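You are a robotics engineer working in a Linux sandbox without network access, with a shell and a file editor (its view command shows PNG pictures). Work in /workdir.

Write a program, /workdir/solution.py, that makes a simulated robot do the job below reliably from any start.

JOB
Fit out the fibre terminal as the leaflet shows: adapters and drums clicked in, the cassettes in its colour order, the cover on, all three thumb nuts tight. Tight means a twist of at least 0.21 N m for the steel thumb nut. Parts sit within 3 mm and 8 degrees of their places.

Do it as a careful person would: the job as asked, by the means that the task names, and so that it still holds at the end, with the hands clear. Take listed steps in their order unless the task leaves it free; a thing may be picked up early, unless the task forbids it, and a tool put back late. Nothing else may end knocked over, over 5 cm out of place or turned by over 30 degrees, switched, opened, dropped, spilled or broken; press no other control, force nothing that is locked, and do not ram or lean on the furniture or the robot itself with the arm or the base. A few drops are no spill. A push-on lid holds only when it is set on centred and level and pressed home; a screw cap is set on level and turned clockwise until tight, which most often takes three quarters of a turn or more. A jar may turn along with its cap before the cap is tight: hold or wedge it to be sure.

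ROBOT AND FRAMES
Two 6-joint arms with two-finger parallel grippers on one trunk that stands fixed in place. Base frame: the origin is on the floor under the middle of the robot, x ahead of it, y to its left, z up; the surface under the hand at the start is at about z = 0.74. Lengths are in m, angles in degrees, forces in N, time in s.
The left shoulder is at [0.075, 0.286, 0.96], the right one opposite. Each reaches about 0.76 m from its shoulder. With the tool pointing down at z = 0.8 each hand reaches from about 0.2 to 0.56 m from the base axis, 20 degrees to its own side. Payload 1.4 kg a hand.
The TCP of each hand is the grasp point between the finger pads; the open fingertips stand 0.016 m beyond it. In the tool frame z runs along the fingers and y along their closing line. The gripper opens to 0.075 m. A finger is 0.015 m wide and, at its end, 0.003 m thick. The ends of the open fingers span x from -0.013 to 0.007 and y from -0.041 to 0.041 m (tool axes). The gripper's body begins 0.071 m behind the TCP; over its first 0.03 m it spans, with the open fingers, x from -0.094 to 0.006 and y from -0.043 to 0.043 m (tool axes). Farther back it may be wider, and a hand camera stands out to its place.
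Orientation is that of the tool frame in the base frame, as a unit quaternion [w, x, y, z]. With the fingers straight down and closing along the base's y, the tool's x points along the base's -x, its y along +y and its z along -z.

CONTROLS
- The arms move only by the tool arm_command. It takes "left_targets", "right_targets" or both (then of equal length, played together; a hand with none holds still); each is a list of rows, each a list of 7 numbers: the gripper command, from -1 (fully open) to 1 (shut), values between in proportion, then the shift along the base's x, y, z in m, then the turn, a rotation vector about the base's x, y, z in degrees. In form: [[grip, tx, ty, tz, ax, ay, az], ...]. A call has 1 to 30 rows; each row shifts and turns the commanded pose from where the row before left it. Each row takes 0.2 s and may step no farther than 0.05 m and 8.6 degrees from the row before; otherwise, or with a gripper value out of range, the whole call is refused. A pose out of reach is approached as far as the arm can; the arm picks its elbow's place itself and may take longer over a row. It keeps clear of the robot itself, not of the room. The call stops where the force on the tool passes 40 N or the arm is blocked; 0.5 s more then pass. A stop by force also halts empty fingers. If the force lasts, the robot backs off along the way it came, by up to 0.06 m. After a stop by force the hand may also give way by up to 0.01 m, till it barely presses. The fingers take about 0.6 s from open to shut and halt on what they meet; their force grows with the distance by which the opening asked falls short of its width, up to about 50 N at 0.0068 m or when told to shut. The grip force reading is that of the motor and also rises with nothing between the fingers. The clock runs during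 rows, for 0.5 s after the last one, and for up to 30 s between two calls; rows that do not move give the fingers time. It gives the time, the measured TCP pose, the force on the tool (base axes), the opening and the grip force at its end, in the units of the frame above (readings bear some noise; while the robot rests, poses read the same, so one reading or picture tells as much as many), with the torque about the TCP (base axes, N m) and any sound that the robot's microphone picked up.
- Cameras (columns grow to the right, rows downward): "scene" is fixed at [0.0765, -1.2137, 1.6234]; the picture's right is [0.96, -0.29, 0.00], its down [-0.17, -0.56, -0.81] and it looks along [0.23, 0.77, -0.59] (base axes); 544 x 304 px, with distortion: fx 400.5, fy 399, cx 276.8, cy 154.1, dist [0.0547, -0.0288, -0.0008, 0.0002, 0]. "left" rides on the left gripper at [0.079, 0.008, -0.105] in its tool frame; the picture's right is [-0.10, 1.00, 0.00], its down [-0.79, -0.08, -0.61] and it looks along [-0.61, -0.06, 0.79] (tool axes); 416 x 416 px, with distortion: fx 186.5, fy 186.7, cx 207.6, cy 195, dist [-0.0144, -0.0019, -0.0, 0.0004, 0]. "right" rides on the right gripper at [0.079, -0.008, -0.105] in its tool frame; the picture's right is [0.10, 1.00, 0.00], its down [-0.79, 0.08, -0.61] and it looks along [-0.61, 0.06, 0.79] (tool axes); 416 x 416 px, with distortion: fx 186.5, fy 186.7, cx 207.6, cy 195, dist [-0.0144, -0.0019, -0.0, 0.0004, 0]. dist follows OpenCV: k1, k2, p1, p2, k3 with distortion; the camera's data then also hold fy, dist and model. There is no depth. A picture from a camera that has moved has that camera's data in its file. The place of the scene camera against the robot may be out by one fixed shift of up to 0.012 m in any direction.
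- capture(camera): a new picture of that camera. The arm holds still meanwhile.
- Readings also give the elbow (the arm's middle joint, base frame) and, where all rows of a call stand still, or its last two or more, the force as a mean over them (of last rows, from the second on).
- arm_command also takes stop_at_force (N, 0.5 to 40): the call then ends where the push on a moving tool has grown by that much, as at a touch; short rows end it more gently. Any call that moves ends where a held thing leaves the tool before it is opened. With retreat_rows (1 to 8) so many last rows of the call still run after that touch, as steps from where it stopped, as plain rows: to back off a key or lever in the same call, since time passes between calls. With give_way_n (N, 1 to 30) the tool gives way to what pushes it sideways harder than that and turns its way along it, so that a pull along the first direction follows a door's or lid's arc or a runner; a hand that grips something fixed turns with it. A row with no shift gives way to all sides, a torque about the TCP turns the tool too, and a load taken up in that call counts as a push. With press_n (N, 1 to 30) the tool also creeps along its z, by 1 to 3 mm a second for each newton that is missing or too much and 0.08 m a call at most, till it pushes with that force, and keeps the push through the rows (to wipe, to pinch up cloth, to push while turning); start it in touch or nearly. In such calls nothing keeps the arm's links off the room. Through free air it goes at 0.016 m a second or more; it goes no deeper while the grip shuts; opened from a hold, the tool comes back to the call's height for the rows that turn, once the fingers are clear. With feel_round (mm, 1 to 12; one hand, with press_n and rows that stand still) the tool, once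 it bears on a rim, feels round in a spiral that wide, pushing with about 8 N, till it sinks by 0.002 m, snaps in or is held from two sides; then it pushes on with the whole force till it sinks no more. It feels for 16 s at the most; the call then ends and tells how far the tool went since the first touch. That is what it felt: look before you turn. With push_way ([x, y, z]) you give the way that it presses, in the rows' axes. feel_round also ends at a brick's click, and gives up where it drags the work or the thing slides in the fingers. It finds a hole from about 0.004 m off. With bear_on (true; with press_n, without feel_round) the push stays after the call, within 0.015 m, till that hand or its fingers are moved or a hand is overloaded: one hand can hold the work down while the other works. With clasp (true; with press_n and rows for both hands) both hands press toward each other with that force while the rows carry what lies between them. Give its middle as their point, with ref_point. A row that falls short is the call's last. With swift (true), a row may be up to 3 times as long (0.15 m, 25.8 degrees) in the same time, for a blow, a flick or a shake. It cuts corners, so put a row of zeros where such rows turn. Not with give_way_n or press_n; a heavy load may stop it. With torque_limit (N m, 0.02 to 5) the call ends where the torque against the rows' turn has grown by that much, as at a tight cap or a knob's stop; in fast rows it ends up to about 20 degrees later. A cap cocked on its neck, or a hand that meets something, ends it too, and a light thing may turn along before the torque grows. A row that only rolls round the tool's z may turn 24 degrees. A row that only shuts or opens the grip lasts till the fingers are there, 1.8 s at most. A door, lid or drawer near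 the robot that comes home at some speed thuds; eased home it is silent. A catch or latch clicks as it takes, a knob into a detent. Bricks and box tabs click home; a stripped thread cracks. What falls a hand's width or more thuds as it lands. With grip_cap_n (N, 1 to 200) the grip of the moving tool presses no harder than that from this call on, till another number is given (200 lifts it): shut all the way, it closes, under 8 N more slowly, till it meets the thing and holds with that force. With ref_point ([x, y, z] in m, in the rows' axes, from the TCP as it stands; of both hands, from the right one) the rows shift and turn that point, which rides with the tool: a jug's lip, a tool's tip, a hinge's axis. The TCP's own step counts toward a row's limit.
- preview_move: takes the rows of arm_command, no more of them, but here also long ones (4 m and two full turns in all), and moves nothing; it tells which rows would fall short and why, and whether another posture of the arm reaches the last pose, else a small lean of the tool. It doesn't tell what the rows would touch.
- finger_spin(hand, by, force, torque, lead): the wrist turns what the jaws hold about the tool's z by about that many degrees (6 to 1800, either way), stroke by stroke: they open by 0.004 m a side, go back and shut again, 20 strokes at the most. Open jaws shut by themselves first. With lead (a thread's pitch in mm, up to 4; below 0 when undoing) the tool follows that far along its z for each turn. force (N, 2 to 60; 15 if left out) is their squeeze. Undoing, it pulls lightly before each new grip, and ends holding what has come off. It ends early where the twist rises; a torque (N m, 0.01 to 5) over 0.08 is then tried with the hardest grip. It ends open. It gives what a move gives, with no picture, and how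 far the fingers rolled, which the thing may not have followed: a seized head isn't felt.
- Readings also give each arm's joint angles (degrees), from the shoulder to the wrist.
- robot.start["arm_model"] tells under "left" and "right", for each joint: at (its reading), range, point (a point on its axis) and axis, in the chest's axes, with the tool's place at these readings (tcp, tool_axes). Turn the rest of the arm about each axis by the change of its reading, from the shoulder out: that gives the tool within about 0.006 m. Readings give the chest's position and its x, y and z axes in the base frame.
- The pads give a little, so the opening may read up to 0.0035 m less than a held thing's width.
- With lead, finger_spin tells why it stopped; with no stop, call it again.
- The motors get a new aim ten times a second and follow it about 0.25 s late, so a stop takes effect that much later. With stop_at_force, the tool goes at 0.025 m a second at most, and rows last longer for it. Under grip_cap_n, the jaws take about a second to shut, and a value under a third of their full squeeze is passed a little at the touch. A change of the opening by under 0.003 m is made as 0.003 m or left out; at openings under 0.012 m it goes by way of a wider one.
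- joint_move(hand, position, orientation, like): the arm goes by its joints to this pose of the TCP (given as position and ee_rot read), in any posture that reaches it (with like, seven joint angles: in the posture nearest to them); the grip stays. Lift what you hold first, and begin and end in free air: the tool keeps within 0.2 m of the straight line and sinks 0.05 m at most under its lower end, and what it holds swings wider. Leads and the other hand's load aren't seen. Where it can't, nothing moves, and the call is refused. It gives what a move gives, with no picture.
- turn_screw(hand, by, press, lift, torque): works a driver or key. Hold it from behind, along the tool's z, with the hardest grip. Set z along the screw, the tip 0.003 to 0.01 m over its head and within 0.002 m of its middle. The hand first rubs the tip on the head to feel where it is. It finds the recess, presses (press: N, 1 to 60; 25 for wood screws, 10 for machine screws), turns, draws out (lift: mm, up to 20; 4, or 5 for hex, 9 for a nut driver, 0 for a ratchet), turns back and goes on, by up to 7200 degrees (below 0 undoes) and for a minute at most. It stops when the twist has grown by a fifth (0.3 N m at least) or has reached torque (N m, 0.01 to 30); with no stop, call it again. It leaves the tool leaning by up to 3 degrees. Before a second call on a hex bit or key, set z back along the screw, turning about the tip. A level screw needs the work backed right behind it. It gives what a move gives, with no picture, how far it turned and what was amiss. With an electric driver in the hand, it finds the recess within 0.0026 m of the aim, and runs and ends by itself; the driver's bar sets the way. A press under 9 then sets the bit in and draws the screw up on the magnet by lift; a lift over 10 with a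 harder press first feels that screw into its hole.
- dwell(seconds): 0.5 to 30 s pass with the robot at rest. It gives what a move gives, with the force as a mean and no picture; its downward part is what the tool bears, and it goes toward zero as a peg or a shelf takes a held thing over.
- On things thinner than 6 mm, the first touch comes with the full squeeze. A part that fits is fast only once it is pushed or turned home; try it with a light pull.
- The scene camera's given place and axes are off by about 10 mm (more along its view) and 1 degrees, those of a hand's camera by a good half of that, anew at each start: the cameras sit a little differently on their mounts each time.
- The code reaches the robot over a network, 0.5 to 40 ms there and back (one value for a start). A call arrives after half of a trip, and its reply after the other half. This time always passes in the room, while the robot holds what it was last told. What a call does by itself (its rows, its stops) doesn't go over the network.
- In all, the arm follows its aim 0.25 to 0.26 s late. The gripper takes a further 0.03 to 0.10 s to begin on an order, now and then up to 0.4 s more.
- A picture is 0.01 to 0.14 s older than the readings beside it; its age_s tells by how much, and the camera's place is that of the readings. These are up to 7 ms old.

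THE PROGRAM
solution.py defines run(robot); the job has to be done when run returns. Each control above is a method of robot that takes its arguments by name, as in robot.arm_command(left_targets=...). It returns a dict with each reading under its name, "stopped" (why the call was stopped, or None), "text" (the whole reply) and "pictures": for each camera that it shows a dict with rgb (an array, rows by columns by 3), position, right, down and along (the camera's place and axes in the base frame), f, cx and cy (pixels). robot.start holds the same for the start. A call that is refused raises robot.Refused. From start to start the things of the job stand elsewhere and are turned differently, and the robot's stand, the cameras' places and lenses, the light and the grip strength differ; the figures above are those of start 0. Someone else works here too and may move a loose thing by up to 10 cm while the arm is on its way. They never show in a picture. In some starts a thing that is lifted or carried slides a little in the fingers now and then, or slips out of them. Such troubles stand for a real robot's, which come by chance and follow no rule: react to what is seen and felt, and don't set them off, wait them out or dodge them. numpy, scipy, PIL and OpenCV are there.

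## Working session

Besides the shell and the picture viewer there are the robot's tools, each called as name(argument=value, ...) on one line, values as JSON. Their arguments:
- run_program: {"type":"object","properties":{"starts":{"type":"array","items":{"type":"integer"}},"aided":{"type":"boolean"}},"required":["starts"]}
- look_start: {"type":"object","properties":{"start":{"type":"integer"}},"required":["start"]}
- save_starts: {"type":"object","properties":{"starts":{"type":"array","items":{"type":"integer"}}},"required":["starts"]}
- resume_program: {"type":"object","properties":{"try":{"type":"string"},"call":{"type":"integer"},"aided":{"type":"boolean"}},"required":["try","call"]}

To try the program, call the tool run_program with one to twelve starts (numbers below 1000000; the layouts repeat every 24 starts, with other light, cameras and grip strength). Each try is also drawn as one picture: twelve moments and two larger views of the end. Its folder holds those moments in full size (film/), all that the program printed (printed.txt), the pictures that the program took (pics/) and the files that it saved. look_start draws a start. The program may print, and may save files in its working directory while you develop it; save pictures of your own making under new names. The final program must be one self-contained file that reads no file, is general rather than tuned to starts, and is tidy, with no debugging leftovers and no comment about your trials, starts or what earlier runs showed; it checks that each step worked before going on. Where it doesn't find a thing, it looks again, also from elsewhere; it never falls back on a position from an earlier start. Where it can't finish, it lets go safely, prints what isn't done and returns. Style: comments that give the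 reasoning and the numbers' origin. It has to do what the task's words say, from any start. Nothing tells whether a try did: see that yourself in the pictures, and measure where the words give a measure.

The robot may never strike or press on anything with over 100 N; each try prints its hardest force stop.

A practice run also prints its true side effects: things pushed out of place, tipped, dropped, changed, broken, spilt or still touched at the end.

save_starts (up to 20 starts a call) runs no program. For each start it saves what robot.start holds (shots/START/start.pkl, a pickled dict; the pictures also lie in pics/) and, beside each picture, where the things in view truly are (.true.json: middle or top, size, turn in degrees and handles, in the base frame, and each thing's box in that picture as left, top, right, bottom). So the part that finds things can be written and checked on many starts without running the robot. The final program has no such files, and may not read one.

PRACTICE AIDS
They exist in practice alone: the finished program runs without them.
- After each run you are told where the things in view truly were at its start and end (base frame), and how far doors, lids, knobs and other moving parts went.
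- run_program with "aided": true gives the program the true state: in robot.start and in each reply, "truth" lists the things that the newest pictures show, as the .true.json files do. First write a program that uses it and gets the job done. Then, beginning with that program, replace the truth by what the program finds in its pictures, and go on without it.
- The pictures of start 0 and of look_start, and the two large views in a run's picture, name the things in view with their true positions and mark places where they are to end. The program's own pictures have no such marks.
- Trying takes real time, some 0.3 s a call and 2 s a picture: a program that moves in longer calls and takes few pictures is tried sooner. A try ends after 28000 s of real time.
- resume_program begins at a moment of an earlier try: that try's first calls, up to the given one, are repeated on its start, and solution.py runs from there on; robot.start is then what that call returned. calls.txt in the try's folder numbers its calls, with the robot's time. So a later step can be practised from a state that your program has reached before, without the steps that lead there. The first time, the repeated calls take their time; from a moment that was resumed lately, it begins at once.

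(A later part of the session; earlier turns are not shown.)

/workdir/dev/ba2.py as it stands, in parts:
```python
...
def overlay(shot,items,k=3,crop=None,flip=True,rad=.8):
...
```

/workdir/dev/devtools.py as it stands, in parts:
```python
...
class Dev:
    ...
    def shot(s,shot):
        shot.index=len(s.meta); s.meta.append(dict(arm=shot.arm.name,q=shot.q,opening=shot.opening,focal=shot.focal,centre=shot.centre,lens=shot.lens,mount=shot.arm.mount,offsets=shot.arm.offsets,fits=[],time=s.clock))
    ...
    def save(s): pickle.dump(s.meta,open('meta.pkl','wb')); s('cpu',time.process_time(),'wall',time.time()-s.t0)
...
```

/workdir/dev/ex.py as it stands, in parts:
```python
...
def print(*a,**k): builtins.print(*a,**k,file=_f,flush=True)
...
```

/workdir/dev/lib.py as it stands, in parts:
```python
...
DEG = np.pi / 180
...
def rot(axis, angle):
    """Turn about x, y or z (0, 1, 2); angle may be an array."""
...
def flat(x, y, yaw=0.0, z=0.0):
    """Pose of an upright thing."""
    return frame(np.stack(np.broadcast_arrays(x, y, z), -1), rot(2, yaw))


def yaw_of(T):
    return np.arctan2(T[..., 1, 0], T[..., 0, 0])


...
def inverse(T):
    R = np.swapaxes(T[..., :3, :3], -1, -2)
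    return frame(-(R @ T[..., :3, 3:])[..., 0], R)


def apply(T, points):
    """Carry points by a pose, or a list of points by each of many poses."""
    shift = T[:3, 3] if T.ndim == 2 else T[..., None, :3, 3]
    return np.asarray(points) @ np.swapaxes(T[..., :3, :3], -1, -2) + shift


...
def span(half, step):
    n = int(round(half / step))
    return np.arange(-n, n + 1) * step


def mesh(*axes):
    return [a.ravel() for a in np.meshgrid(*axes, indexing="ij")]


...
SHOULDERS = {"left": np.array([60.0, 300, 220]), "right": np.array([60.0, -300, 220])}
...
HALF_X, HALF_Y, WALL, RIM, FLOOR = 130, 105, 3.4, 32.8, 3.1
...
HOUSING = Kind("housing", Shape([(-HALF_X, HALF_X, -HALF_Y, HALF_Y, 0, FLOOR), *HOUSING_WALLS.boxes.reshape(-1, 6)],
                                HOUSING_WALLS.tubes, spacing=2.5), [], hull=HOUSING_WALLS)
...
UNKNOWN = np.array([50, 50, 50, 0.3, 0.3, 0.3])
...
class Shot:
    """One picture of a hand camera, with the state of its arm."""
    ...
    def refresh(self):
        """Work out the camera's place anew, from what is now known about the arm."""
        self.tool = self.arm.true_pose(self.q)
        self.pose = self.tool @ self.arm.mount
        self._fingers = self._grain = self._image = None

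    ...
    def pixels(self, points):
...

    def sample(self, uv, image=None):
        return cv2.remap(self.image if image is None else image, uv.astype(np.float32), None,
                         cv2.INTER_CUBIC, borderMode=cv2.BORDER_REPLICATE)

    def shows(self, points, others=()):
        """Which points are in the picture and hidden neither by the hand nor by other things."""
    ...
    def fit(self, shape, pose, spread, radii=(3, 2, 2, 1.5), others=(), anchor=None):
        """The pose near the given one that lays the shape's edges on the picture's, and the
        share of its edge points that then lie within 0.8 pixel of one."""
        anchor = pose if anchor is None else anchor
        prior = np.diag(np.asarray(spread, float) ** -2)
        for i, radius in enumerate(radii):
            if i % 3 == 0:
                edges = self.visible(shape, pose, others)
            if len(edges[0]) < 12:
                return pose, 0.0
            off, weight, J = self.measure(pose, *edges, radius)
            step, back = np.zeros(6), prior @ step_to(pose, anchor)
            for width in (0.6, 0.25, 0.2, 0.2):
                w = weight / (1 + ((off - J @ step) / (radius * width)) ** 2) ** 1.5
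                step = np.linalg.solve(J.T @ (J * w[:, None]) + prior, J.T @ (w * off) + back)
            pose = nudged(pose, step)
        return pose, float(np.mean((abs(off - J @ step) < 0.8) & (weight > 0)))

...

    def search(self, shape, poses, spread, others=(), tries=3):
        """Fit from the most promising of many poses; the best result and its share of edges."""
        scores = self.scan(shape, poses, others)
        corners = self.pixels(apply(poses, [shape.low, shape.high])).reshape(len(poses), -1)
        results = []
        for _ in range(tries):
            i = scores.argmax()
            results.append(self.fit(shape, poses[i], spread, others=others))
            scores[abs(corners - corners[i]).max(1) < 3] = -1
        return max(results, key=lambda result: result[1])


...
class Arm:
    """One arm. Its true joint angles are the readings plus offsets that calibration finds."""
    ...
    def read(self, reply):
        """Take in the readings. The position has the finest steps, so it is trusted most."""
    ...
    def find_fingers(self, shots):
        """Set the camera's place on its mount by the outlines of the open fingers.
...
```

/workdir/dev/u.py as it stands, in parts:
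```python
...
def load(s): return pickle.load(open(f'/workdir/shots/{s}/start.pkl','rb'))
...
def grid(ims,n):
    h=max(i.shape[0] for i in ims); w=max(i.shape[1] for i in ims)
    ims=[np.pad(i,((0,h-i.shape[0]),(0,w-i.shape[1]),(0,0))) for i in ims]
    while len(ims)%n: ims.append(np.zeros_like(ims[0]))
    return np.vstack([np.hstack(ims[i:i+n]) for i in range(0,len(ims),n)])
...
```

```bash
cd /workdir; python - <<'EOF'
import re
s=open('src/d_vision.py').read()
s=s.replace('''    def sample(self, uv, image=None):''','''    def plan_view(self, xs, ys, z):
        """The picture laid on a level grid, and where the grid is in free view."""
        points = np.stack(np.broadcast_arrays(xs[:, None], ys, z), -1)
        return self.sample(self.pixels(points)), self.shows(points)

    def sample(self, uv, image=None):''')
s=s.replace('''        return pose, float(np.mean((abs(off - J @ step) < 0.8) & (weight > 0)))''','''        return pose, float(np.mean((abs(off - J @ step) < 0.8) & (weight > 0)))''')
s=s.replace('''    def search(self, shape, poses, spread, others=(), tries=3):''','''    def search(self, shape, poses, spread, others=(), tries=3, radii=(3, 2, 2, 1.5)):''').replace("spread, others=others))","spread, radii, others))")
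s+='''

def find_housing(shot):
    """The housing's pose in a picture from above, or None.

    It is sought as a pale, colourless oblong on the blue table; the fit of its
    inner ribs and pins then tells it from the leaflet and its front from its back.
    """
    pitch = 5
    xs, ys = np.arange(200, 900, pitch), np.arange(-500, 500, pitch)
    view, seen = shot.plan_view(xs, ys, 15)
    blueness = (view[..., 2] - view[..., 0]) / (view.mean(-1) + 10)
    table = np.percentile(blueness[seen], 70)
    pale = np.where((blueness < table / 2) & (view.min(-1) > 110), 1, -1).astype(np.float32) * seen
    found = []
    x, y = np.meshgrid(span(190, pitch), span(190, pitch), indexing="ij")
    for yaw in np.arange(0, 180, 6) * DEG:
        local = np.stack([x, y, 0 * x], -1) @ rot(2, yaw)
        beyond = np.maximum(abs(local[..., 0]) - HALF_X, abs(local[..., 1]) - HALF_Y)
        kernel = (beyond < 0) - 1.5 * ((beyond > 5) & (beyond < 25))
        score = cv2.filter2D(pale, -1, kernel.astype(np.float32), borderType=cv2.BORDER_CONSTANT)
        score[(xs < 330) | (xs > 740)] = 0
        i, j = np.unravel_index(score.argmax(), score.shape)
        found.append((score[i, j], xs[i], ys[j], yaw))
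    _, x, y, yaw = max(found)
    results = [refind_housing(shot, flat(x, y, yaw + turn), 25) for turn in (0, np.pi)]
    pose, share = max(results, key=lambda result: result[1])
    DEV.fit(shot, 'housing', pose, share, 'find')  #dbg
    return pose if share > 0.7 else None


def refind_housing(shot, guess, reach, others=()):
    """Fit the housing within reach (mm) and reach / 4 degrees of a guess, however it is tipped."""
    x, y, yaw = mesh(span(reach, 2.5), span(reach, 2.5), span(reach / 4, 1.5) * DEG)
    return shot.search(HOUSING.shape, guess @ flat(x, y, yaw), UNKNOWN, others, radii=(6, 5, 4, 3, 2, 2, 1.5))
'''
open('src/d_vision.py','w').write(s)
EOF
./build; cd dev; export OMP_NUM_THREADS=1 OPENBLAS_NUM_THREADS=1; cat > t12.py <<'EOF'
from lib import *; from u import *; from ba2 import overlay
import time,sys
from kin import R_of
MO=pickle.load(open('mounts.pkl','rb'))[1]
class R0:
    def __init__(s,st): s.start=load(st)
def shots007(st):
    rb=R0(st); arms={h:Arm(rb,h) for h in SHOULDERS}; L=pickle.load(open(f'../runs/007_start{st}/log.pkl','rb')); out={h:[] for h in arms}
    for l in L:
        if l['cam']=='scene' or l['tag']=='other': continue
        a=arms[l['cam']]; a.read(l['r']); s=Shot(l['pic'],a); s.tag=l['tag']; s.truth=l['truth']; out[a.name].append(s)
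    return arms,out
if __name__=='__main__':
  for st in sorted({k[0] for k in MO}):
    arms,S=shots007(st)
    for h,a in arms.items():
        t=time.time(); m0=a.mount; rb=a.robot; a.read(rb.start); a.find_fingers([Shot(rb.start['pictures'][h],a)]); m1=a.mount; a.mount=m0
        a.find_fingers([s for s in S[h] if s.tag=='housing' and s.opening>70]); t1=time.time()
        tip=lambda m: apply(inverse(m),[0,0,16])
        for s in S[h]: s.refresh()
        r=[]
        for s in S[h][2:4]:
            p=find_housing(s); r.append(None if p is None else np.r_[p[:3,3],yaw_of(p)/DEG].round())
        print(st,h,tip(m1)-tip(MO[st,h][1]),tip(a.mount)-tip(MO[st,h][1]),*r,round(t1-t,2),round(time.time()-t1,2))
EOF
python t12.py
```

```text
1 left [ 0.3 -0.1 -0.2] [ 0.4 -0.2 -0. ] [555. -27.   5. -88.] [552. -18.   1. -88.] 0.57 1.99
1 right [ 0.4 -0.1 -0. ] [ 0.3  0.2 -0.3] None [556.   8.  14. -89.] 0.52 1.93
2 left [-0.1 -0.1  0.1] [-0.1 -0.1  0.2] [582.  15.  -3.   2.] [579.  -0.   3.   0.] 0.45 1.93
2 right [-0.   0.1 -0. ] [-0.1  0.1  0.1] [582.  14.  10.   2.] None 0.5 1.94
3 left [ 0.4 -0.1  0.2] [ 0.3 -0.  -0.2] [515. -29.   6. -89.] [505. -43.   9. -88.] 0.41 1.81
3 right [-0.1  0.   0.4] [-0.1  0.1  0.1] [530. -11.   8. -88.] None 0.43 1.57
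7 left [0.  0.1 0.2] [0.1 0.2 0.1] [633. -83.   5. -90.] None 0.5 1.92
7 right [0.2 0.1 0.1] [0.2 0.1 0. ] [634. -84.   2. -91.] None 0.49 1.54
9 left [-0.2 -0.  -0.2] [-0.2 -0.1 -0.1] [576. -19.   4.  93.] None 0.42 1.51
9 right [ 0.3 -0.   0. ] [ 0.3  0.  -0.1] [580.  -1.   5.  91.] None 0.4 1.57
12 left [ 0.2 -0.1 -0.3] [ 0.2 -0.1 -0.2] [ 576.    5.    1. -173.] None 0.54 2.03
12 right [-0.1  0.1 -0. ] [-0.1  0.1  0.1] None None 0.54 2.05
13 left [0.1 0.  0.2] [ 0.  -0.   0.2] [ 618.   46.   -7. -106.] None 0.53 1.74
13 right [0.1 0.  0.1] [0.1 0.  0.1] [ 615.   35.   -5. -103.] None 0.49 1.96
14 left [-0.2 -0.   0.2] [-0.2 -0.1  0.2] [515.  30.  -7. -84.] [514.  28. -13. -85.] 0.39 1.46
14 right [ 0.  -0.1 -0. ] [-0.  -0.1  0.1] [533.  18.   3. -86.] [529.  14.   7. -85.] 0.43 1.79
17 left [-0.4  0.1 -0.1] [-0.3  0.1 -0.2] [ 577. -115.   -4.   -3.] None 0.44 1.59
17 right [-0.1  0.   0. ] [-0.2  0.   0.2] [587. -91.   6.  -5.] None 0.42 1.56
18 left [-0.1  0.1 -0.1] [-0.1 -0.   0.2] [ 487. -131.    9.  -87.] None 0.51 1.91
18 right [-0.1 -0.  -0.1] [-0.  -0.2  0.1] None None 0.51 1.99
22 left [-0.2 -0.  -0.2] [-0.2 -0.  -0.2] None None 0.48 1.96
22 right [ 0.1 -0.  -0.3] [ 0.1 -0.1 -0.1] None [ 444. -125.   -6.  -94.] 0.49 1.86
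23 left [-0.   0.1 -0. ] [-0.   0.1  0. ] [606.  81.  11. -91.] None 0.39 1.4
23 right [ 0.1  0.2 -0.2] [ 0.1  0.2 -0.1] [586.  92.  -2. -88.] [582.  98.  -4. -88.] 0.37 1.44
```

```bash
cd /workdir/dev; export OMP_NUM_THREADS=1 OPENBLAS_NUM_THREADS=1; cat > t13.py <<'EOF'
from t12 import *
import lib
ims=[]
def f(shot,name,pose,share,tag=''):
    print(round(share,2),np.r_[pose[:3,3],yaw_of(pose)/DEG].round()); ims.append(overlay(shot,[(HOUSING.shape,pose)],2,crop=500))
lib.DEV.fit=f
for st,h,i in ((1,'right',2),(12,'right',2),(18,'right',2),(22,'left',2),(22,'right',2),(7,'left',3),(9,'left',3),(22,'left',3)):
    arms,S=shots007(st); a=arms[h]; a.read(a.robot.start); a.find_fingers([Shot(a.robot.start['pictures'][h],a)]); s=S[h][i]; s.refresh(); find_housing(s)
save('a',grid(ims,4))
EOF
python t13.py
```

```text
0.88 [564.  -0.  11. -89.]
0.56 [ 590.   24.    7. -172.]
0.41 [771. -68.   2. 101.]
0.49 [728. -89.  -3.  79.]
0.38 [730. -61.  -4.  18.]
0.5 [ 675. -402.   -2.  -85.]
0.45 [ 610. -412.    5.   80.]
0.52 [444. -96.  -9. -92.]
```

View /workdir/v/a.png

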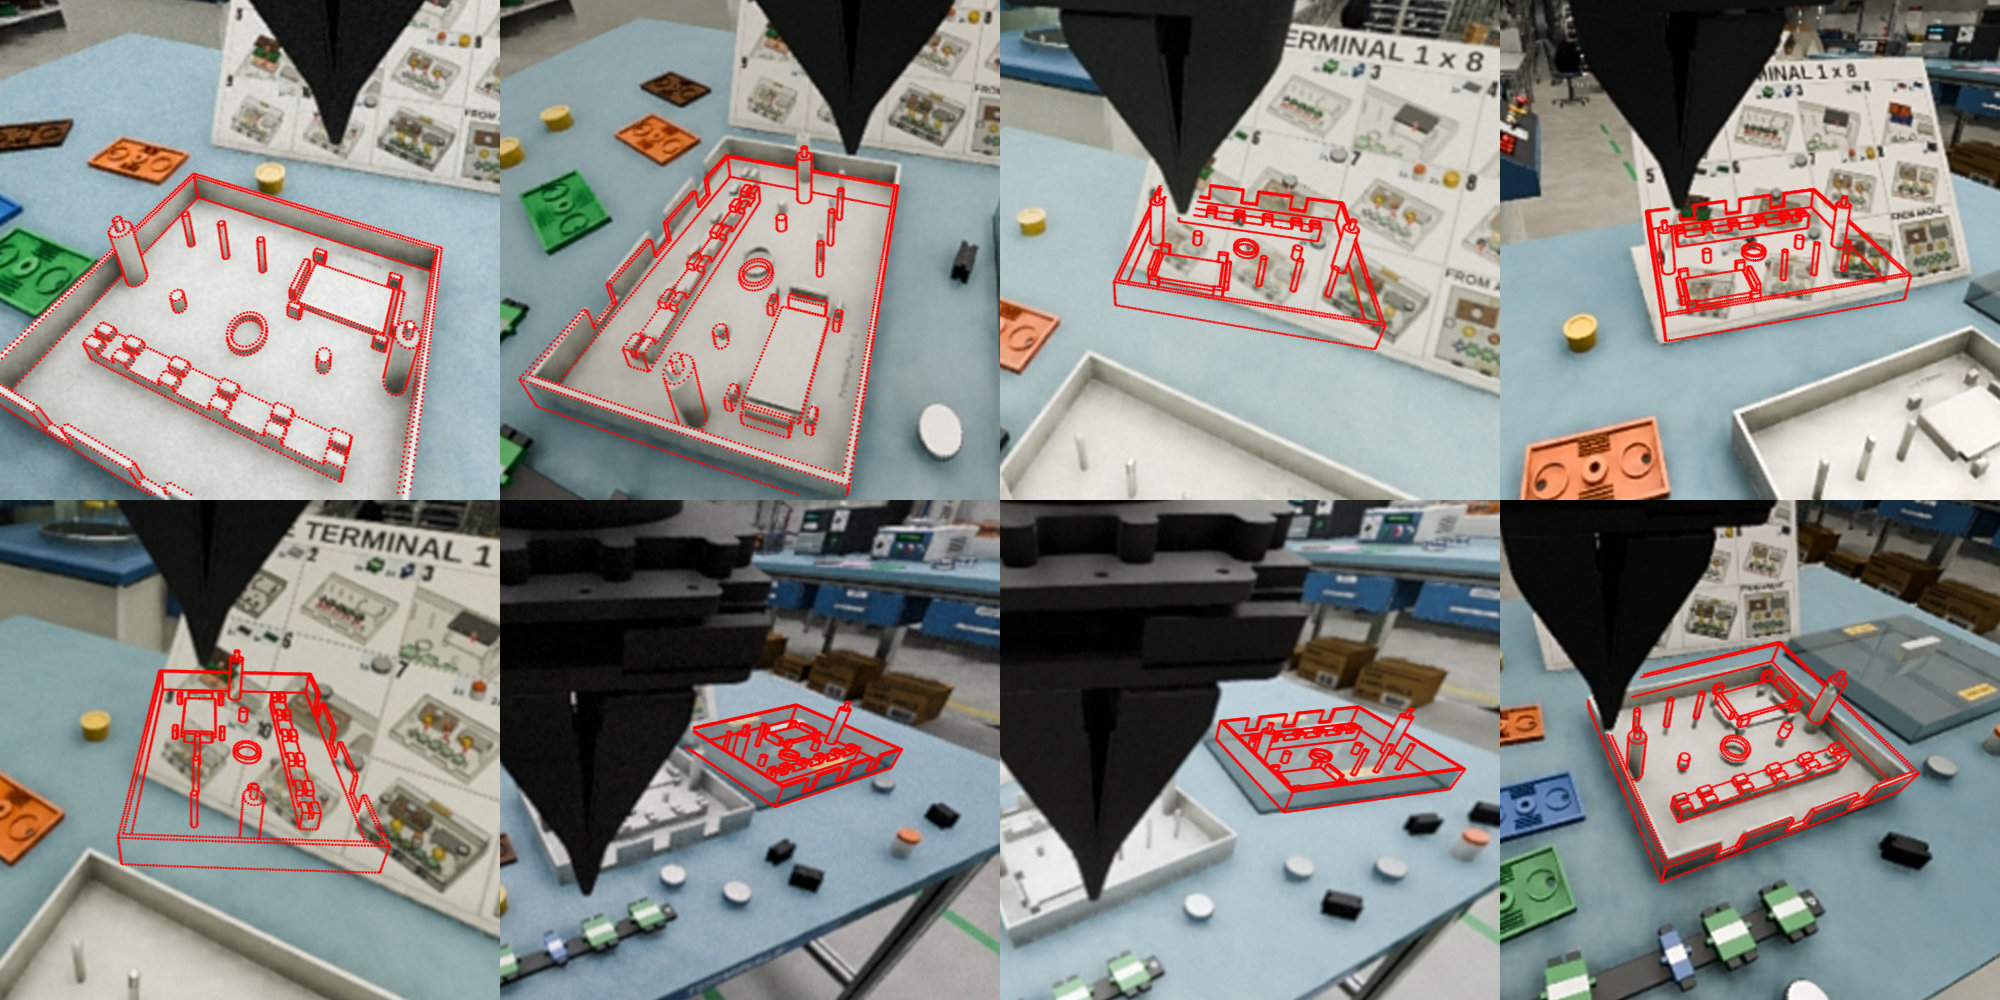

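```bash
cd /workdir && ls && wc -l src/*.py dev/*.py && cat build
```

```text
build
dev
final.py
pics
runs
shots
solution.py
src
start0
v
   171 src/a_base.py
   103 src/b_shapes.py
   140 src/c_parts.py
   195 src/d_vision.py
   146 src/e_arm.py
    29 dev/ba.py
    37 dev/ba2.py
    20 dev/devtools.py
    23 dev/ex.py
   132 dev/geo.py
    31 dev/k2.py
    35 dev/kin.py
   756 dev/lib.py
    22 dev/t1.py
     9 dev/t10.py
    29 dev/t11.py
    24 dev/t12.py
     9 dev/t13.py
    11 dev/t2.py
    26 dev/t3.py
    22 dev/t4.py
    29 dev/t5.py
    22 dev/t6.py
    23 dev/t7.py
    21 dev/t8.py
    52 dev/t9.py
    27 dev/u.py
  2144 total
#!/bin/bash
# dev/lib.py: all parts with the debug lines; final.py: without them
cd /workdir; (echo "import sys; sys.path.insert(0,'/workdir/dev'); from devtools import DEV"; cat src/[a-z]_*.py) > dev/lib.py
cat src/[a-z]_*.py | grep -v '#dbg' > final.py
```

```bash
cd /workdir && cat src/a_base.py src/b_shapes.py src/c_parts.py
```

```text
"""Fit out the fibre terminal in the order of its leaflet.

The arms are soft and their readings are several degrees off, so every part is
measured with a hand camera against the fingers and against the housing, by
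fitting the edges of a small solid model. The last millimetre is left to the
arm's own give. Where a seat or a part is out of comfortable reach, the
housing or the part is first slid or passed to a better place.

Lengths are in mm and angles in radians unless a name or a table says degrees.
Axes are those of the robot's base, with z counted from the table top.
"""
import itertools

import cv2
import numpy as np
from scipy.sparse import csgraph, csr_matrix
from scipy.spatial.transform import Rotation

TABLE = np.array([0.0, 0.0, 740.0])  # the table top in the base frame
DEG = np.pi / 180
UP = np.array([0.0, 0.0, 1.0])


class Trouble(Exception):
    """A step did not work out; the caller may look again and retry."""


# ---------------------------------------------------------------- geometry

def rot(axis, angle):
    """Turn about x, y or z (0, 1, 2); angle may be an array."""
    angle = np.asarray(angle, float)
    i, j = (axis + 1) % 3, (axis + 2) % 3
    R = np.zeros(angle.shape + (3, 3))
    R[..., axis, axis] = 1
    R[..., i, i] = R[..., j, j] = np.cos(angle)
    R[..., j, i] = np.sin(angle)
    R[..., i, j] = -np.sin(angle)
    return R


def rot_by(vector):
    return cv2.Rodrigues(np.asarray(vector, float))[0]


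def rot_vector(R):
    return Rotation.from_matrix(R).as_rotvec()


def frame(p=(0, 0, 0), R=np.eye(3)):
    """Pose matrix, or a stack of them."""
    p = np.asarray(p, float)
    T = np.zeros(np.broadcast_shapes(p.shape[:-1], R.shape[:-2]) + (4, 4))
    T[..., :3, :3], T[..., :3, 3], T[..., 3, 3] = R, p, 1
    return T


def flat(x, y, yaw=0.0, z=0.0):
    """Pose of an upright thing."""
    return frame(np.stack(np.broadcast_arrays(x, y, z), -1), rot(2, yaw))


def yaw_of(T):
    return np.arctan2(T[..., 1, 0], T[..., 0, 0])


def levelled(T, z=0.0):
    return flat(T[0, 3], T[1, 3], yaw_of(T), z)


def inverse(T):
    R = np.swapaxes(T[..., :3, :3], -1, -2)
    return frame(-(R @ T[..., :3, 3:])[..., 0], R)


def apply(T, points):
    """Carry points by a pose, or a list of points by each of many poses."""
    shift = T[:3, 3] if T.ndim == 2 else T[..., None, :3, 3]
    return np.asarray(points) @ np.swapaxes(T[..., :3, :3], -1, -2) + shift


def moved(T, shift):
    return frame(T[..., :3, 3] + shift, T[..., :3, :3])


def raised(T, height):
    return moved(T, height * UP)


def nudged(T, step):
    """T after a shift and a turn (six numbers) in its own axes."""
    return T @ frame(step[:3], rot_by(step[3:]))


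def step_to(A, B):
    """The step for which nudged(A, step) is B."""
    D = inverse(A) @ B
    return np.r_[D[:3, 3], rot_vector(D[:3, :3])]


def between(A, B, share):
    return nudged(A, share * step_to(A, B))


def apart(A, B):
    """Distance of two poses in plan view."""
    return np.hypot(A[..., 0, 3] - B[..., 0, 3], A[..., 1, 3] - B[..., 1, 3])


def wrapped(angle, period=2 * np.pi):
    return (angle + period / 2) % period - period / 2


def span(half, step):
    n = int(round(half / step))
    return np.arange(-n, n + 1) * step


def mesh(*axes):
    return [a.ravel() for a in np.meshgrid(*axes, indexing="ij")]


# -------------------------------------------------------------- kinematics

# Link offsets and ranges of robot.start["arm_model"], restated with all joints
# at zero when the arm points straight up and with the right arm's senses.
SHOULDERS = {"left": np.array([60.0, 300, 220]), "right": np.array([60.0, -300, 220])}
AXES = (2, 1, 1, 1, 0, 2)
LINKS = np.array([[0, 0, 0], [20, 0, 0], [0, 0, 264], [-60, 0, 245], [0, 0, 74], [0, 0, 0]])
WRIST_TO_TCP = np.array([44, 0, 166.3])
UPPER_ARM, FOREARM, STRAIGHT_ELBOW = 264, np.hypot(60, 245), np.arctan2(60, 245)
RANGES = np.array([[-148, 148], [-88, 118], [2, 175], [-88, 88], [-88, 88], [-118, 118]]) * DEG


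def forward(shoulder, q):
    """Tool pose at joint angles q, and its Jacobian (shift rows, then turn rows)."""
    R, p, axes, pivots = np.eye(3), shoulder, [], []
    for angle, axis, link in zip(q, AXES, LINKS):
        p = p + R @ link
        axes.append(R[:, axis])
        pivots.append(p)
        R = R @ rot(axis, angle)
    p = p + R @ WRIST_TO_TCP
    return frame(p, R), np.vstack([np.cross(axes, p - np.array(pivots)).T, np.transpose(axes)])


def backward(shoulder, T):
    """Joint angles (elbow up) for tool poses, and by how much the arm is too short."""
    R = T[..., :3, :3]
    wrist = T[..., :3, 3] - R @ WRIST_TO_TCP - shoulder
    swing = np.arctan2(wrist[..., 1], wrist[..., 0])
    M = rot(2, -swing) @ R
    pitch = np.arctan2(M[..., 0, 2], M[..., 2, 2]) % (2 * np.pi)
    out = np.hypot(wrist[..., 0], wrist[..., 1]) - LINKS[1, 0] - LINKS[4, 2] * np.sin(pitch)
    up = wrist[..., 2] - LINKS[4, 2] * np.cos(pitch)
    cosine = (out ** 2 + up ** 2 - UPPER_ARM ** 2 - FOREARM ** 2) / (2 * UPPER_ARM * FOREARM)
    bend = np.arccos(np.clip(cosine, -1, 1))
    lift = np.arctan2(out, up) - np.arctan2(FOREARM * np.sin(bend), UPPER_ARM + FOREARM * np.cos(bend))
    elbow = bend + STRAIGHT_ELBOW
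    q = np.stack([swing, lift, elbow, pitch - lift - elbow, -np.arcsin(np.clip(M[..., 1, 2], -1, 1)),
                  np.arctan2(M[..., 1, 0], M[..., 1, 1])], -1)
    return q, np.hypot(out, up) - UPPER_ARM - FOREARM


def pointing(yaw, tilt, roll=0.0):
    """Tool axes with the fingers down, then tipped by tilt towards the heading yaw.

    Without roll the jaws close level and across that heading, and the camera is
    on the side that the fingers point away from.
    """
    return rot(2, yaw) @ rot(1, -np.asarray(tilt)) @ rot(2, roll) @ np.diag([-1.0, 1, -1])


# ------------------------------------------------------------------ shapes

class Shape:
    """A solid of boxes (x0, x1, y0, y1, z0, z1) and upright tubes (x, y, outer radius,
    inner radius, z0, z1), with painted lines (start, end) and points along its edges."""

    def __init__(self, boxes=(), tubes=(), lines=(), spacing=1.5):
        self.boxes = np.sort(np.array(boxes, float).reshape(-1, 3, 2), 2)
        self.tubes = np.array(tubes, float).reshape(-1, 6)
        self.spacing = spacing
        runs = []
        for box, axis in itertools.product(self.boxes, range(3)):
            for corner in itertools.product(*[b[:1] if i == axis else b for i, b in enumerate(box)]):
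                runs.append(self._run(corner, corner + np.ptp(box[axis]) * np.eye(3)[axis]))
        for x, y, outer, inner, z0, z1 in self.tubes:
            for r, z in itertools.product([r for r in (outer, inner) if r], (z0, z1)):
                a = np.linspace(0, 2 * np.pi, max(8, int(2 * np.pi * r / spacing)), endpoint=False)
                c, s = np.cos(a), np.sin(a)
                runs.append(np.c_[x + r * c, y + r * s, 0 * a + z, -s, c, 0 * a])
        runs = [r[self._is_corner(r)] for r in runs]
        self.runs = runs + [self._run(*ends) for ends in np.array(lines, float).reshape(-1, 2, 3)]
        points = np.vstack(self.runs)[:, :3]
        self.low, self.high = points.min(0), points.max(0)
        self.radius = np.hypot(points[:, 0], points[:, 1]).max()

    def _run(self, a, b):
        """Rows of (point, direction) along a straight edge."""
        a, way = np.array(a), np.subtract(b, a)
        length = np.linalg.norm(way)
        n = max(2, round(length / self.spacing))
        return np.c_[a + np.outer((np.arange(n) + 0.5) / n, way), np.tile(way / length, (n, 1))]

    def _is_corner(self, run):
        """An edge shows where one or three of the four quarters round it are solid."""
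        u = np.where(abs(run[:, 5:]) > 0.9, [1.0, 0, 0], UP)
        v = np.cross(run[:, 3:], u)
        solid = sum(self.distance(run[:, :3] + a * u + b * v) < 0 for a in (-0.2, 0.2) for b in (-0.2, 0.2))
        return solid % 2 == 1

    def distance(self, points):
        """How far points lie outside the solid (inside: below zero)."""
        p = points[..., None, :]
        nearest = np.full(points.shape[:-1], np.inf)
        if len(self.boxes):
            gaps = np.maximum(self.boxes[..., 0] - p, p - self.boxes[..., 1])
            outside = np.sqrt((np.maximum(gaps, 0) ** 2).sum(-1))
            nearest = (outside + np.minimum(gaps.max(-1), 0)).min(-1)
        if len(self.tubes):
            x, y, outer, inner, z0, z1 = self.tubes.T
            r = np.hypot(p[..., 0] - x, p[..., 1] - y)
            a = np.maximum(r - outer, np.where(inner > 0, inner - r, -np.inf))
            b = np.maximum(z0 - p[..., 2], p[..., 2] - z1)
            outside = np.hypot(np.maximum(a, 0), np.maximum(b, 0))
            nearest = np.minimum(nearest, (outside + np.minimum(np.maximum(a, b), 0)).min(-1))
        return nearest

    def hides(self, eye, points, grow=-0.1):
        """Which points the solid, grown by so much, hides from the eye."""
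        way = points - eye
        way = np.where(abs(way) < 1e-6, 1e-6, way)
        a = (self.boxes[..., 0] - grow - eye) / way[:, None]
        b = (self.boxes[..., 1] + grow - eye) / way[:, None]
        hidden = (np.maximum(np.minimum(a, b).max(2), 0) < np.minimum(np.maximum(a, b).min(2), 1)).any(1)
        _, _, outer, inner, z0, z1 = self.tubes.T
        off = eye[:2] - self.tubes[:, :2]
        A, B, C = (way[:, :2] ** 2).sum(1)[:, None], way[:, :2] @ off.T, (off ** 2).sum(1)
        root = np.sqrt(np.maximum(B * B - A * (C - (outer + grow) ** 2), 0))
        a, b = (z0 - grow - eye[2]) / way[:, 2:], (z1 + grow - eye[2]) / way[:, 2:]
        enter = np.maximum(np.maximum((-B - root) / A, np.minimum(a, b)), 0)
        leave = np.minimum(np.minimum((-B + root) / A, np.maximum(a, b)), 1)
        widest = np.maximum(C + 2 * B * enter + A * enter ** 2, C + 2 * B * leave + A * leave ** 2)
        bore = np.where(inner > 0, np.maximum(inner - grow, 0), 0)
        return hidden | ((enter < leave) & (widest > bore ** 2)).any(1)

    def edges(self, eye):
        """Points, directions and run numbers of the edges and outlines that the eye sees."""
        runs = list(self.runs)
        for x, y, r, _, z0, z1 in self.tubes:
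            towards = np.arctan2(eye[1] - y, eye[0] - x)
            aside = np.arccos(min(1, r / np.hypot(eye[0] - x, eye[1] - y)))
            for a in (towards - aside, towards + aside):
                foot = np.array([x + r * np.cos(a), y + r * np.sin(a), 0])
                runs.append(self._run(foot + z0 * UP, foot + z1 * UP))
        rows = np.vstack(runs)
        number = np.repeat(np.arange(len(runs)), [len(r) for r in runs])
        seen = ~self.hides(eye, rows[:, :3])
        return rows[seen, :3], rows[seen, 3:], number[seen]


def mirrored(box, x=True, y=True):
    """A box and its mirror images across x = 0 and y = 0."""
    return [np.multiply(box, [a, a, b, b, 1, 1]) for a in (1, -1)[:1 + x] for b in (1, -1)[:1 + y]]


def shifted(boxes, x, y):
    return [np.add(box, [x, x, y, y, 0, 0]) for box in boxes]


def rectangle(x, y, z):
    corners = [(-x, -y, z), (x, -y, z), (x, y, z), (-x, y, z)]
    return list(zip(corners, corners[1:] + corners[:1]))


# All sizes below were measured in close pictures of the hand cameras. A part's
# origin is the middle of its underside, with x along its longer side.

SLOTS = [(-75.8, 6.7)] + [(-44.3 + 37.9 * i, 13.2) for i in range(4)]  # middle, half width
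RAIL_Y, STACK, CRADLE, MIDDLE_ROW, POST_X, NOTCHES = -55, (-55, 47), (62, 47), -8, 113, (-70, 0, 70)
HALF_X, HALF_Y, WALL, RIM, FLOOR = 130, 105, 3.4, 32.8, 3.1


def housing_solids():
    """Boxes and tubes of the housing without its floor; -y is the notched front."""
    inner_x, inner_y = HALF_X - WALL, HALF_Y - WALL
    boxes = mirrored((inner_x, HALF_X, -HALF_Y, HALF_Y, FLOOR, RIM), y=False)
    boxes += [(-inner_x, inner_x, inner_y, HALF_Y, FLOOR, RIM), (-inner_x, inner_x, -HALF_Y, -inner_y, FLOOR, 11)]
    ends = [-inner_x] + [x + side for x in NOTCHES for side in (-11, 11)] + [inner_x]
    boxes += [(a, b, -HALF_Y, -inner_y, 11, RIM) for a, b in zip(ends[::2], ends[1::2])]
    rail = [(-94, 94, -8, 8, FLOOR, 17)]
    ends = [-94] + [x + side * half for x, half in SLOTS for side in (-1, 1)] + [94]
    for a, b in zip(ends[::2], ends[1::2]):
        rail += mirrored((a, b, 1.7, 8, 17, 24), x=False)
    cradle = [(-36, 36, -20, 20, FLOOR, 9)] + mirrored((40.4, 44.8, -16, 16, FLOOR, 15.5), y=False)
    cradle += mirrored((30, 40, 25.3, 30, FLOOR, 15.7))
    tubes = [(*STACK, 2.7, 0, FLOOR, 46.6), (0, MIDDLE_ROW, 14.6, 11.6, FLOOR, 9)]
    for side in (-1, 1):
        tubes += [(STACK[0] + side * 38, STACK[1], 2.7, 0, FLOOR, 42.8), (side * 62, MIDDLE_ROW, 4.8, 0, FLOOR, 18.5),
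                  (side * POST_X, 0, 8, 0, FLOOR, 63), (side * POST_X, 0, 2.7, 0, 63, 74)]
    return boxes + shifted(rail, 0, RAIL_Y) + shifted(cradle, *CRADLE), tubes


def adapter_shape(half, caps):
    boxes = [(-half, half, -13.7, 13.7, 0, 9.3)] + mirrored((half, half + 4.6, -1.5, 1.5, 0, 9.3), y=False)
    for x in caps:
        boxes += mirrored((x - 4.7, x + 4.7, 13.7, 19, 1, 8.3), x=False)
    return Shape(boxes, lines=[((-half, y, 9.3), (half, y, 9.3)) for y in (-4.5, 4.5)], spacing=1)


def cassette_shape():
    boxes = [(-50, 50, -28, 28, 0, 2)] + mirrored((-50, 50, 25, 28, 2, 9), x=False)
    boxes += mirrored((47, 50, -25, 25, 2, 9), y=False)
    return Shape(boxes, [(0, 0, 8.5, 3.5, 2, 9)] + [(x, 0, 12, 11, 2, 5) for x in (-31, 31)])


def cover_shape():
    """The cover is clear, so its edges are drawn as lines that nothing of it hides."""
    lines = rectangle(HALF_X, HALF_Y, 33) + rectangle(HALF_X, HALF_Y, 0)
    return Shape([(-30, 30, -6, 6, 33, 57)], lines=lines, spacing=2)


class Kind:
    """A sort of part: its shape, the width and heading (degrees from the part's y) of each
    way to grip it, and how far above its underside the fingertips then end."""

    def __init__(self, name, shape, grips, tip=0.0, hull=None):
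        self.name, self.shape, self.grips, self.tip = name, shape, grips, tip
        self.round = not len(shape.boxes)
        self.height = shape.high[2]
        self.hull = hull or (shape if self.round else Shape([np.c_[shape.low, shape.high]], spacing=5))


def all_round(width):
    return [(width, heading) for heading in range(0, 180, 15)]


HOUSING_WALLS = Shape(*housing_solids(), spacing=20)
HOUSING = Kind("housing", Shape([(-HALF_X, HALF_X, -HALF_Y, HALF_Y, 0, FLOOR), *HOUSING_WALLS.boxes.reshape(-1, 6)],
                                HOUSING_WALLS.tubes, spacing=2.5), [], hull=HOUSING_WALLS)
SINGLE = Kind("blue adapter", adapter_shape(6.4, [0]), [(38, 0)])
TWIN = Kind("green adapter", adapter_shape(12.9, [-6.4, 6.4]), [(38, 0)])
SPLITTER = Kind("splitter", Shape([(-40, 40, -25, 25, 0, 12)], lines=rectangle(31, 12.5, 12)), [(50, 0)])
CASSETTES = [Kind(colour + " cassette", cassette_shape(), [(56, 0)])
             for colour in ("blue", "orange", "green", "brown")]  # from the bottom up, as in the leaflet
NUT = Kind("thumb nut", Shape(tubes=[(0, 0, 8, 0, 0, 4), (0, 0, 14, 0, 4, 15)], spacing=1), all_round(28), tip=2)
CAPSULE = Kind("capsule", Shape(tubes=[(0, 0, 11, 0, 0, 23), (0, 0, 11.2, 0, 23, 30)], spacing=1), all_round(22), tip=12)
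DRUM = Kind("drum", Shape(tubes=[(0, 0, 15, 0, 0, 20), (0, 0, 16.7, 12, 20, 22)], spacing=1), all_round(32), tip=7)
GROMMET = Kind("grommet", Shape([(-10.8, 10.8, -2, 2, 0, 22)] + mirrored((-14.5, 14.5, 2, 7.5, 0, 22), x=False), spacing=1),
               [(15, 0)], tip=6)
COVER = Kind("cover", cover_shape(), [(12, 0), (60, 90)], tip=37,
             hull=Shape([(-HALF_X, HALF_X, -HALF_Y, HALF_Y, 0, 33), (-30, 30, -6, 6, 33, 57)], spacing=15))


class Seat:
    """Where a part belongs in the housing. Its underside meets the guides at the height
    entry; push (N) is what presses it home."""

    def __init__(self, kind, x, y, z, entry, push):
        self.kind, self.pose, self.entry, self.push = kind, frame([x, y, z]), entry, push
        self.thing = None


def leaflet_steps():
    """The seats of steps 2 to 10 of the leaflet; within a step the order is free, but for the stack."""
    return [
        [Seat(TWIN if i else SINGLE, x, RAIL_Y, 17, 24, 25) for i, (x, _) in enumerate(SLOTS)],
        [Seat(SPLITTER, *CRADLE, 9, 16, 8)],
        *[[Seat(kind, *STACK, FLOOR + 9 * i, 47, 6)] for i, kind in enumerate(CASSETTES)],
        [Seat(NUT, *STACK, FLOOR + 36, 47, 5)],
        [Seat(CAPSULE, 0, MIDDLE_ROW, FLOOR, 9, 8)] + [Seat(DRUM, x, MIDDLE_ROW, FLOOR, 19, 25) for x in (-62, 62)],
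        [Seat(GROMMET, x, WALL / 2 - HALF_Y, 11, RIM, 15) for x in NOTCHES],
        [Seat(COVER, 0, 0, RIM, 44, 6)],
        [Seat(NUT, x, 0, 66, 74, 5) for x in (-POST_X, POST_X)],
    ]


# The hand, in tool axes. At these depths z a finger runs from its front face back
# to the given x and is so thick; measured in pictures of one hand by the other.
FINGER_Z = np.array([16, 6, -5, -12, -22, -31, -44, -52])
FINGER_BACK = np.array([-6.5, -16, -27, -35, -47, -62, -96, -96])
FINGER_THICK = np.array([2.8, 4.5, 6.4, 7.6, 11.7, 15.5, 21.5, 24])
FINGER_FRONT = 6.8
BODY = [(-96, 10, -48, 48, -101, -62), (-76, -12, -32, 32, -170, -101)]
# The outline of a finger as its own camera sees it: x, y beyond half the opening, z.
FINGER_OUTLINE = np.array([(-39.9, 1.9, -23), (-22.8, 0.5, -5), (-5.5, 0.3, 16), (6.5, 0.3, 16),
                           (6.5, 2.8, 16), (7, 7.4, -11.5), (7.1, 11.7, -22), (7, 19.4, -40)])
TIP = frame([0, 0, 16])


def hand_pieces(opening):
    """Corner points of convex pieces that together make up the hand."""
    pieces = [list(itertools.product(*np.reshape(box, (3, 2)))) for box in BODY]
    for side in (-1, 1):
        levels = [[(x, side * (opening / 2 + y), z) for x in (FINGER_FRONT, back) for y in (0, thick)]
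                  for z, back, thick in zip(FINGER_Z, FINGER_BACK, FINGER_THICK)]
        levels.append([(x, y, -70) for x, y, _ in levels[-1]])
        pieces += [lower + upper for lower, upper in zip(levels, levels[1:])]
    return np.array(pieces, float)


def hand_points(opening, mount):
    """Points over the hand's surface, closest together near the fingertips."""
    points = []
    for z in (16, 12, 7, 1, -6, -14, -23, -33, -44, -54):
        back, thick = (np.interp(-z, -FINGER_Z, table) for table in (FINGER_BACK, FINGER_THICK))
        for x in np.linspace(back, FINGER_FRONT, int((FINGER_FRONT - back) / (6 - z / 8)) + 2):
            points += [(x, side * (opening / 2 + y), z) for side in (-1, 1) for y in (0, thick)]
    for box in BODY:
        points += itertools.product(np.linspace(*box[:2], 5), np.linspace(*box[2:4], 5), box[5:])
    # The camera is a 20 mm cube just behind its lens, on a stick from the motor.
    cube = apply(mount, list(itertools.product((-11, 0, 11), (-11, 0, 11), (-22, 0))))
    return np.vstack([points, cube, np.linspace((-12, 0, -120), cube.mean(0), 6)])
```

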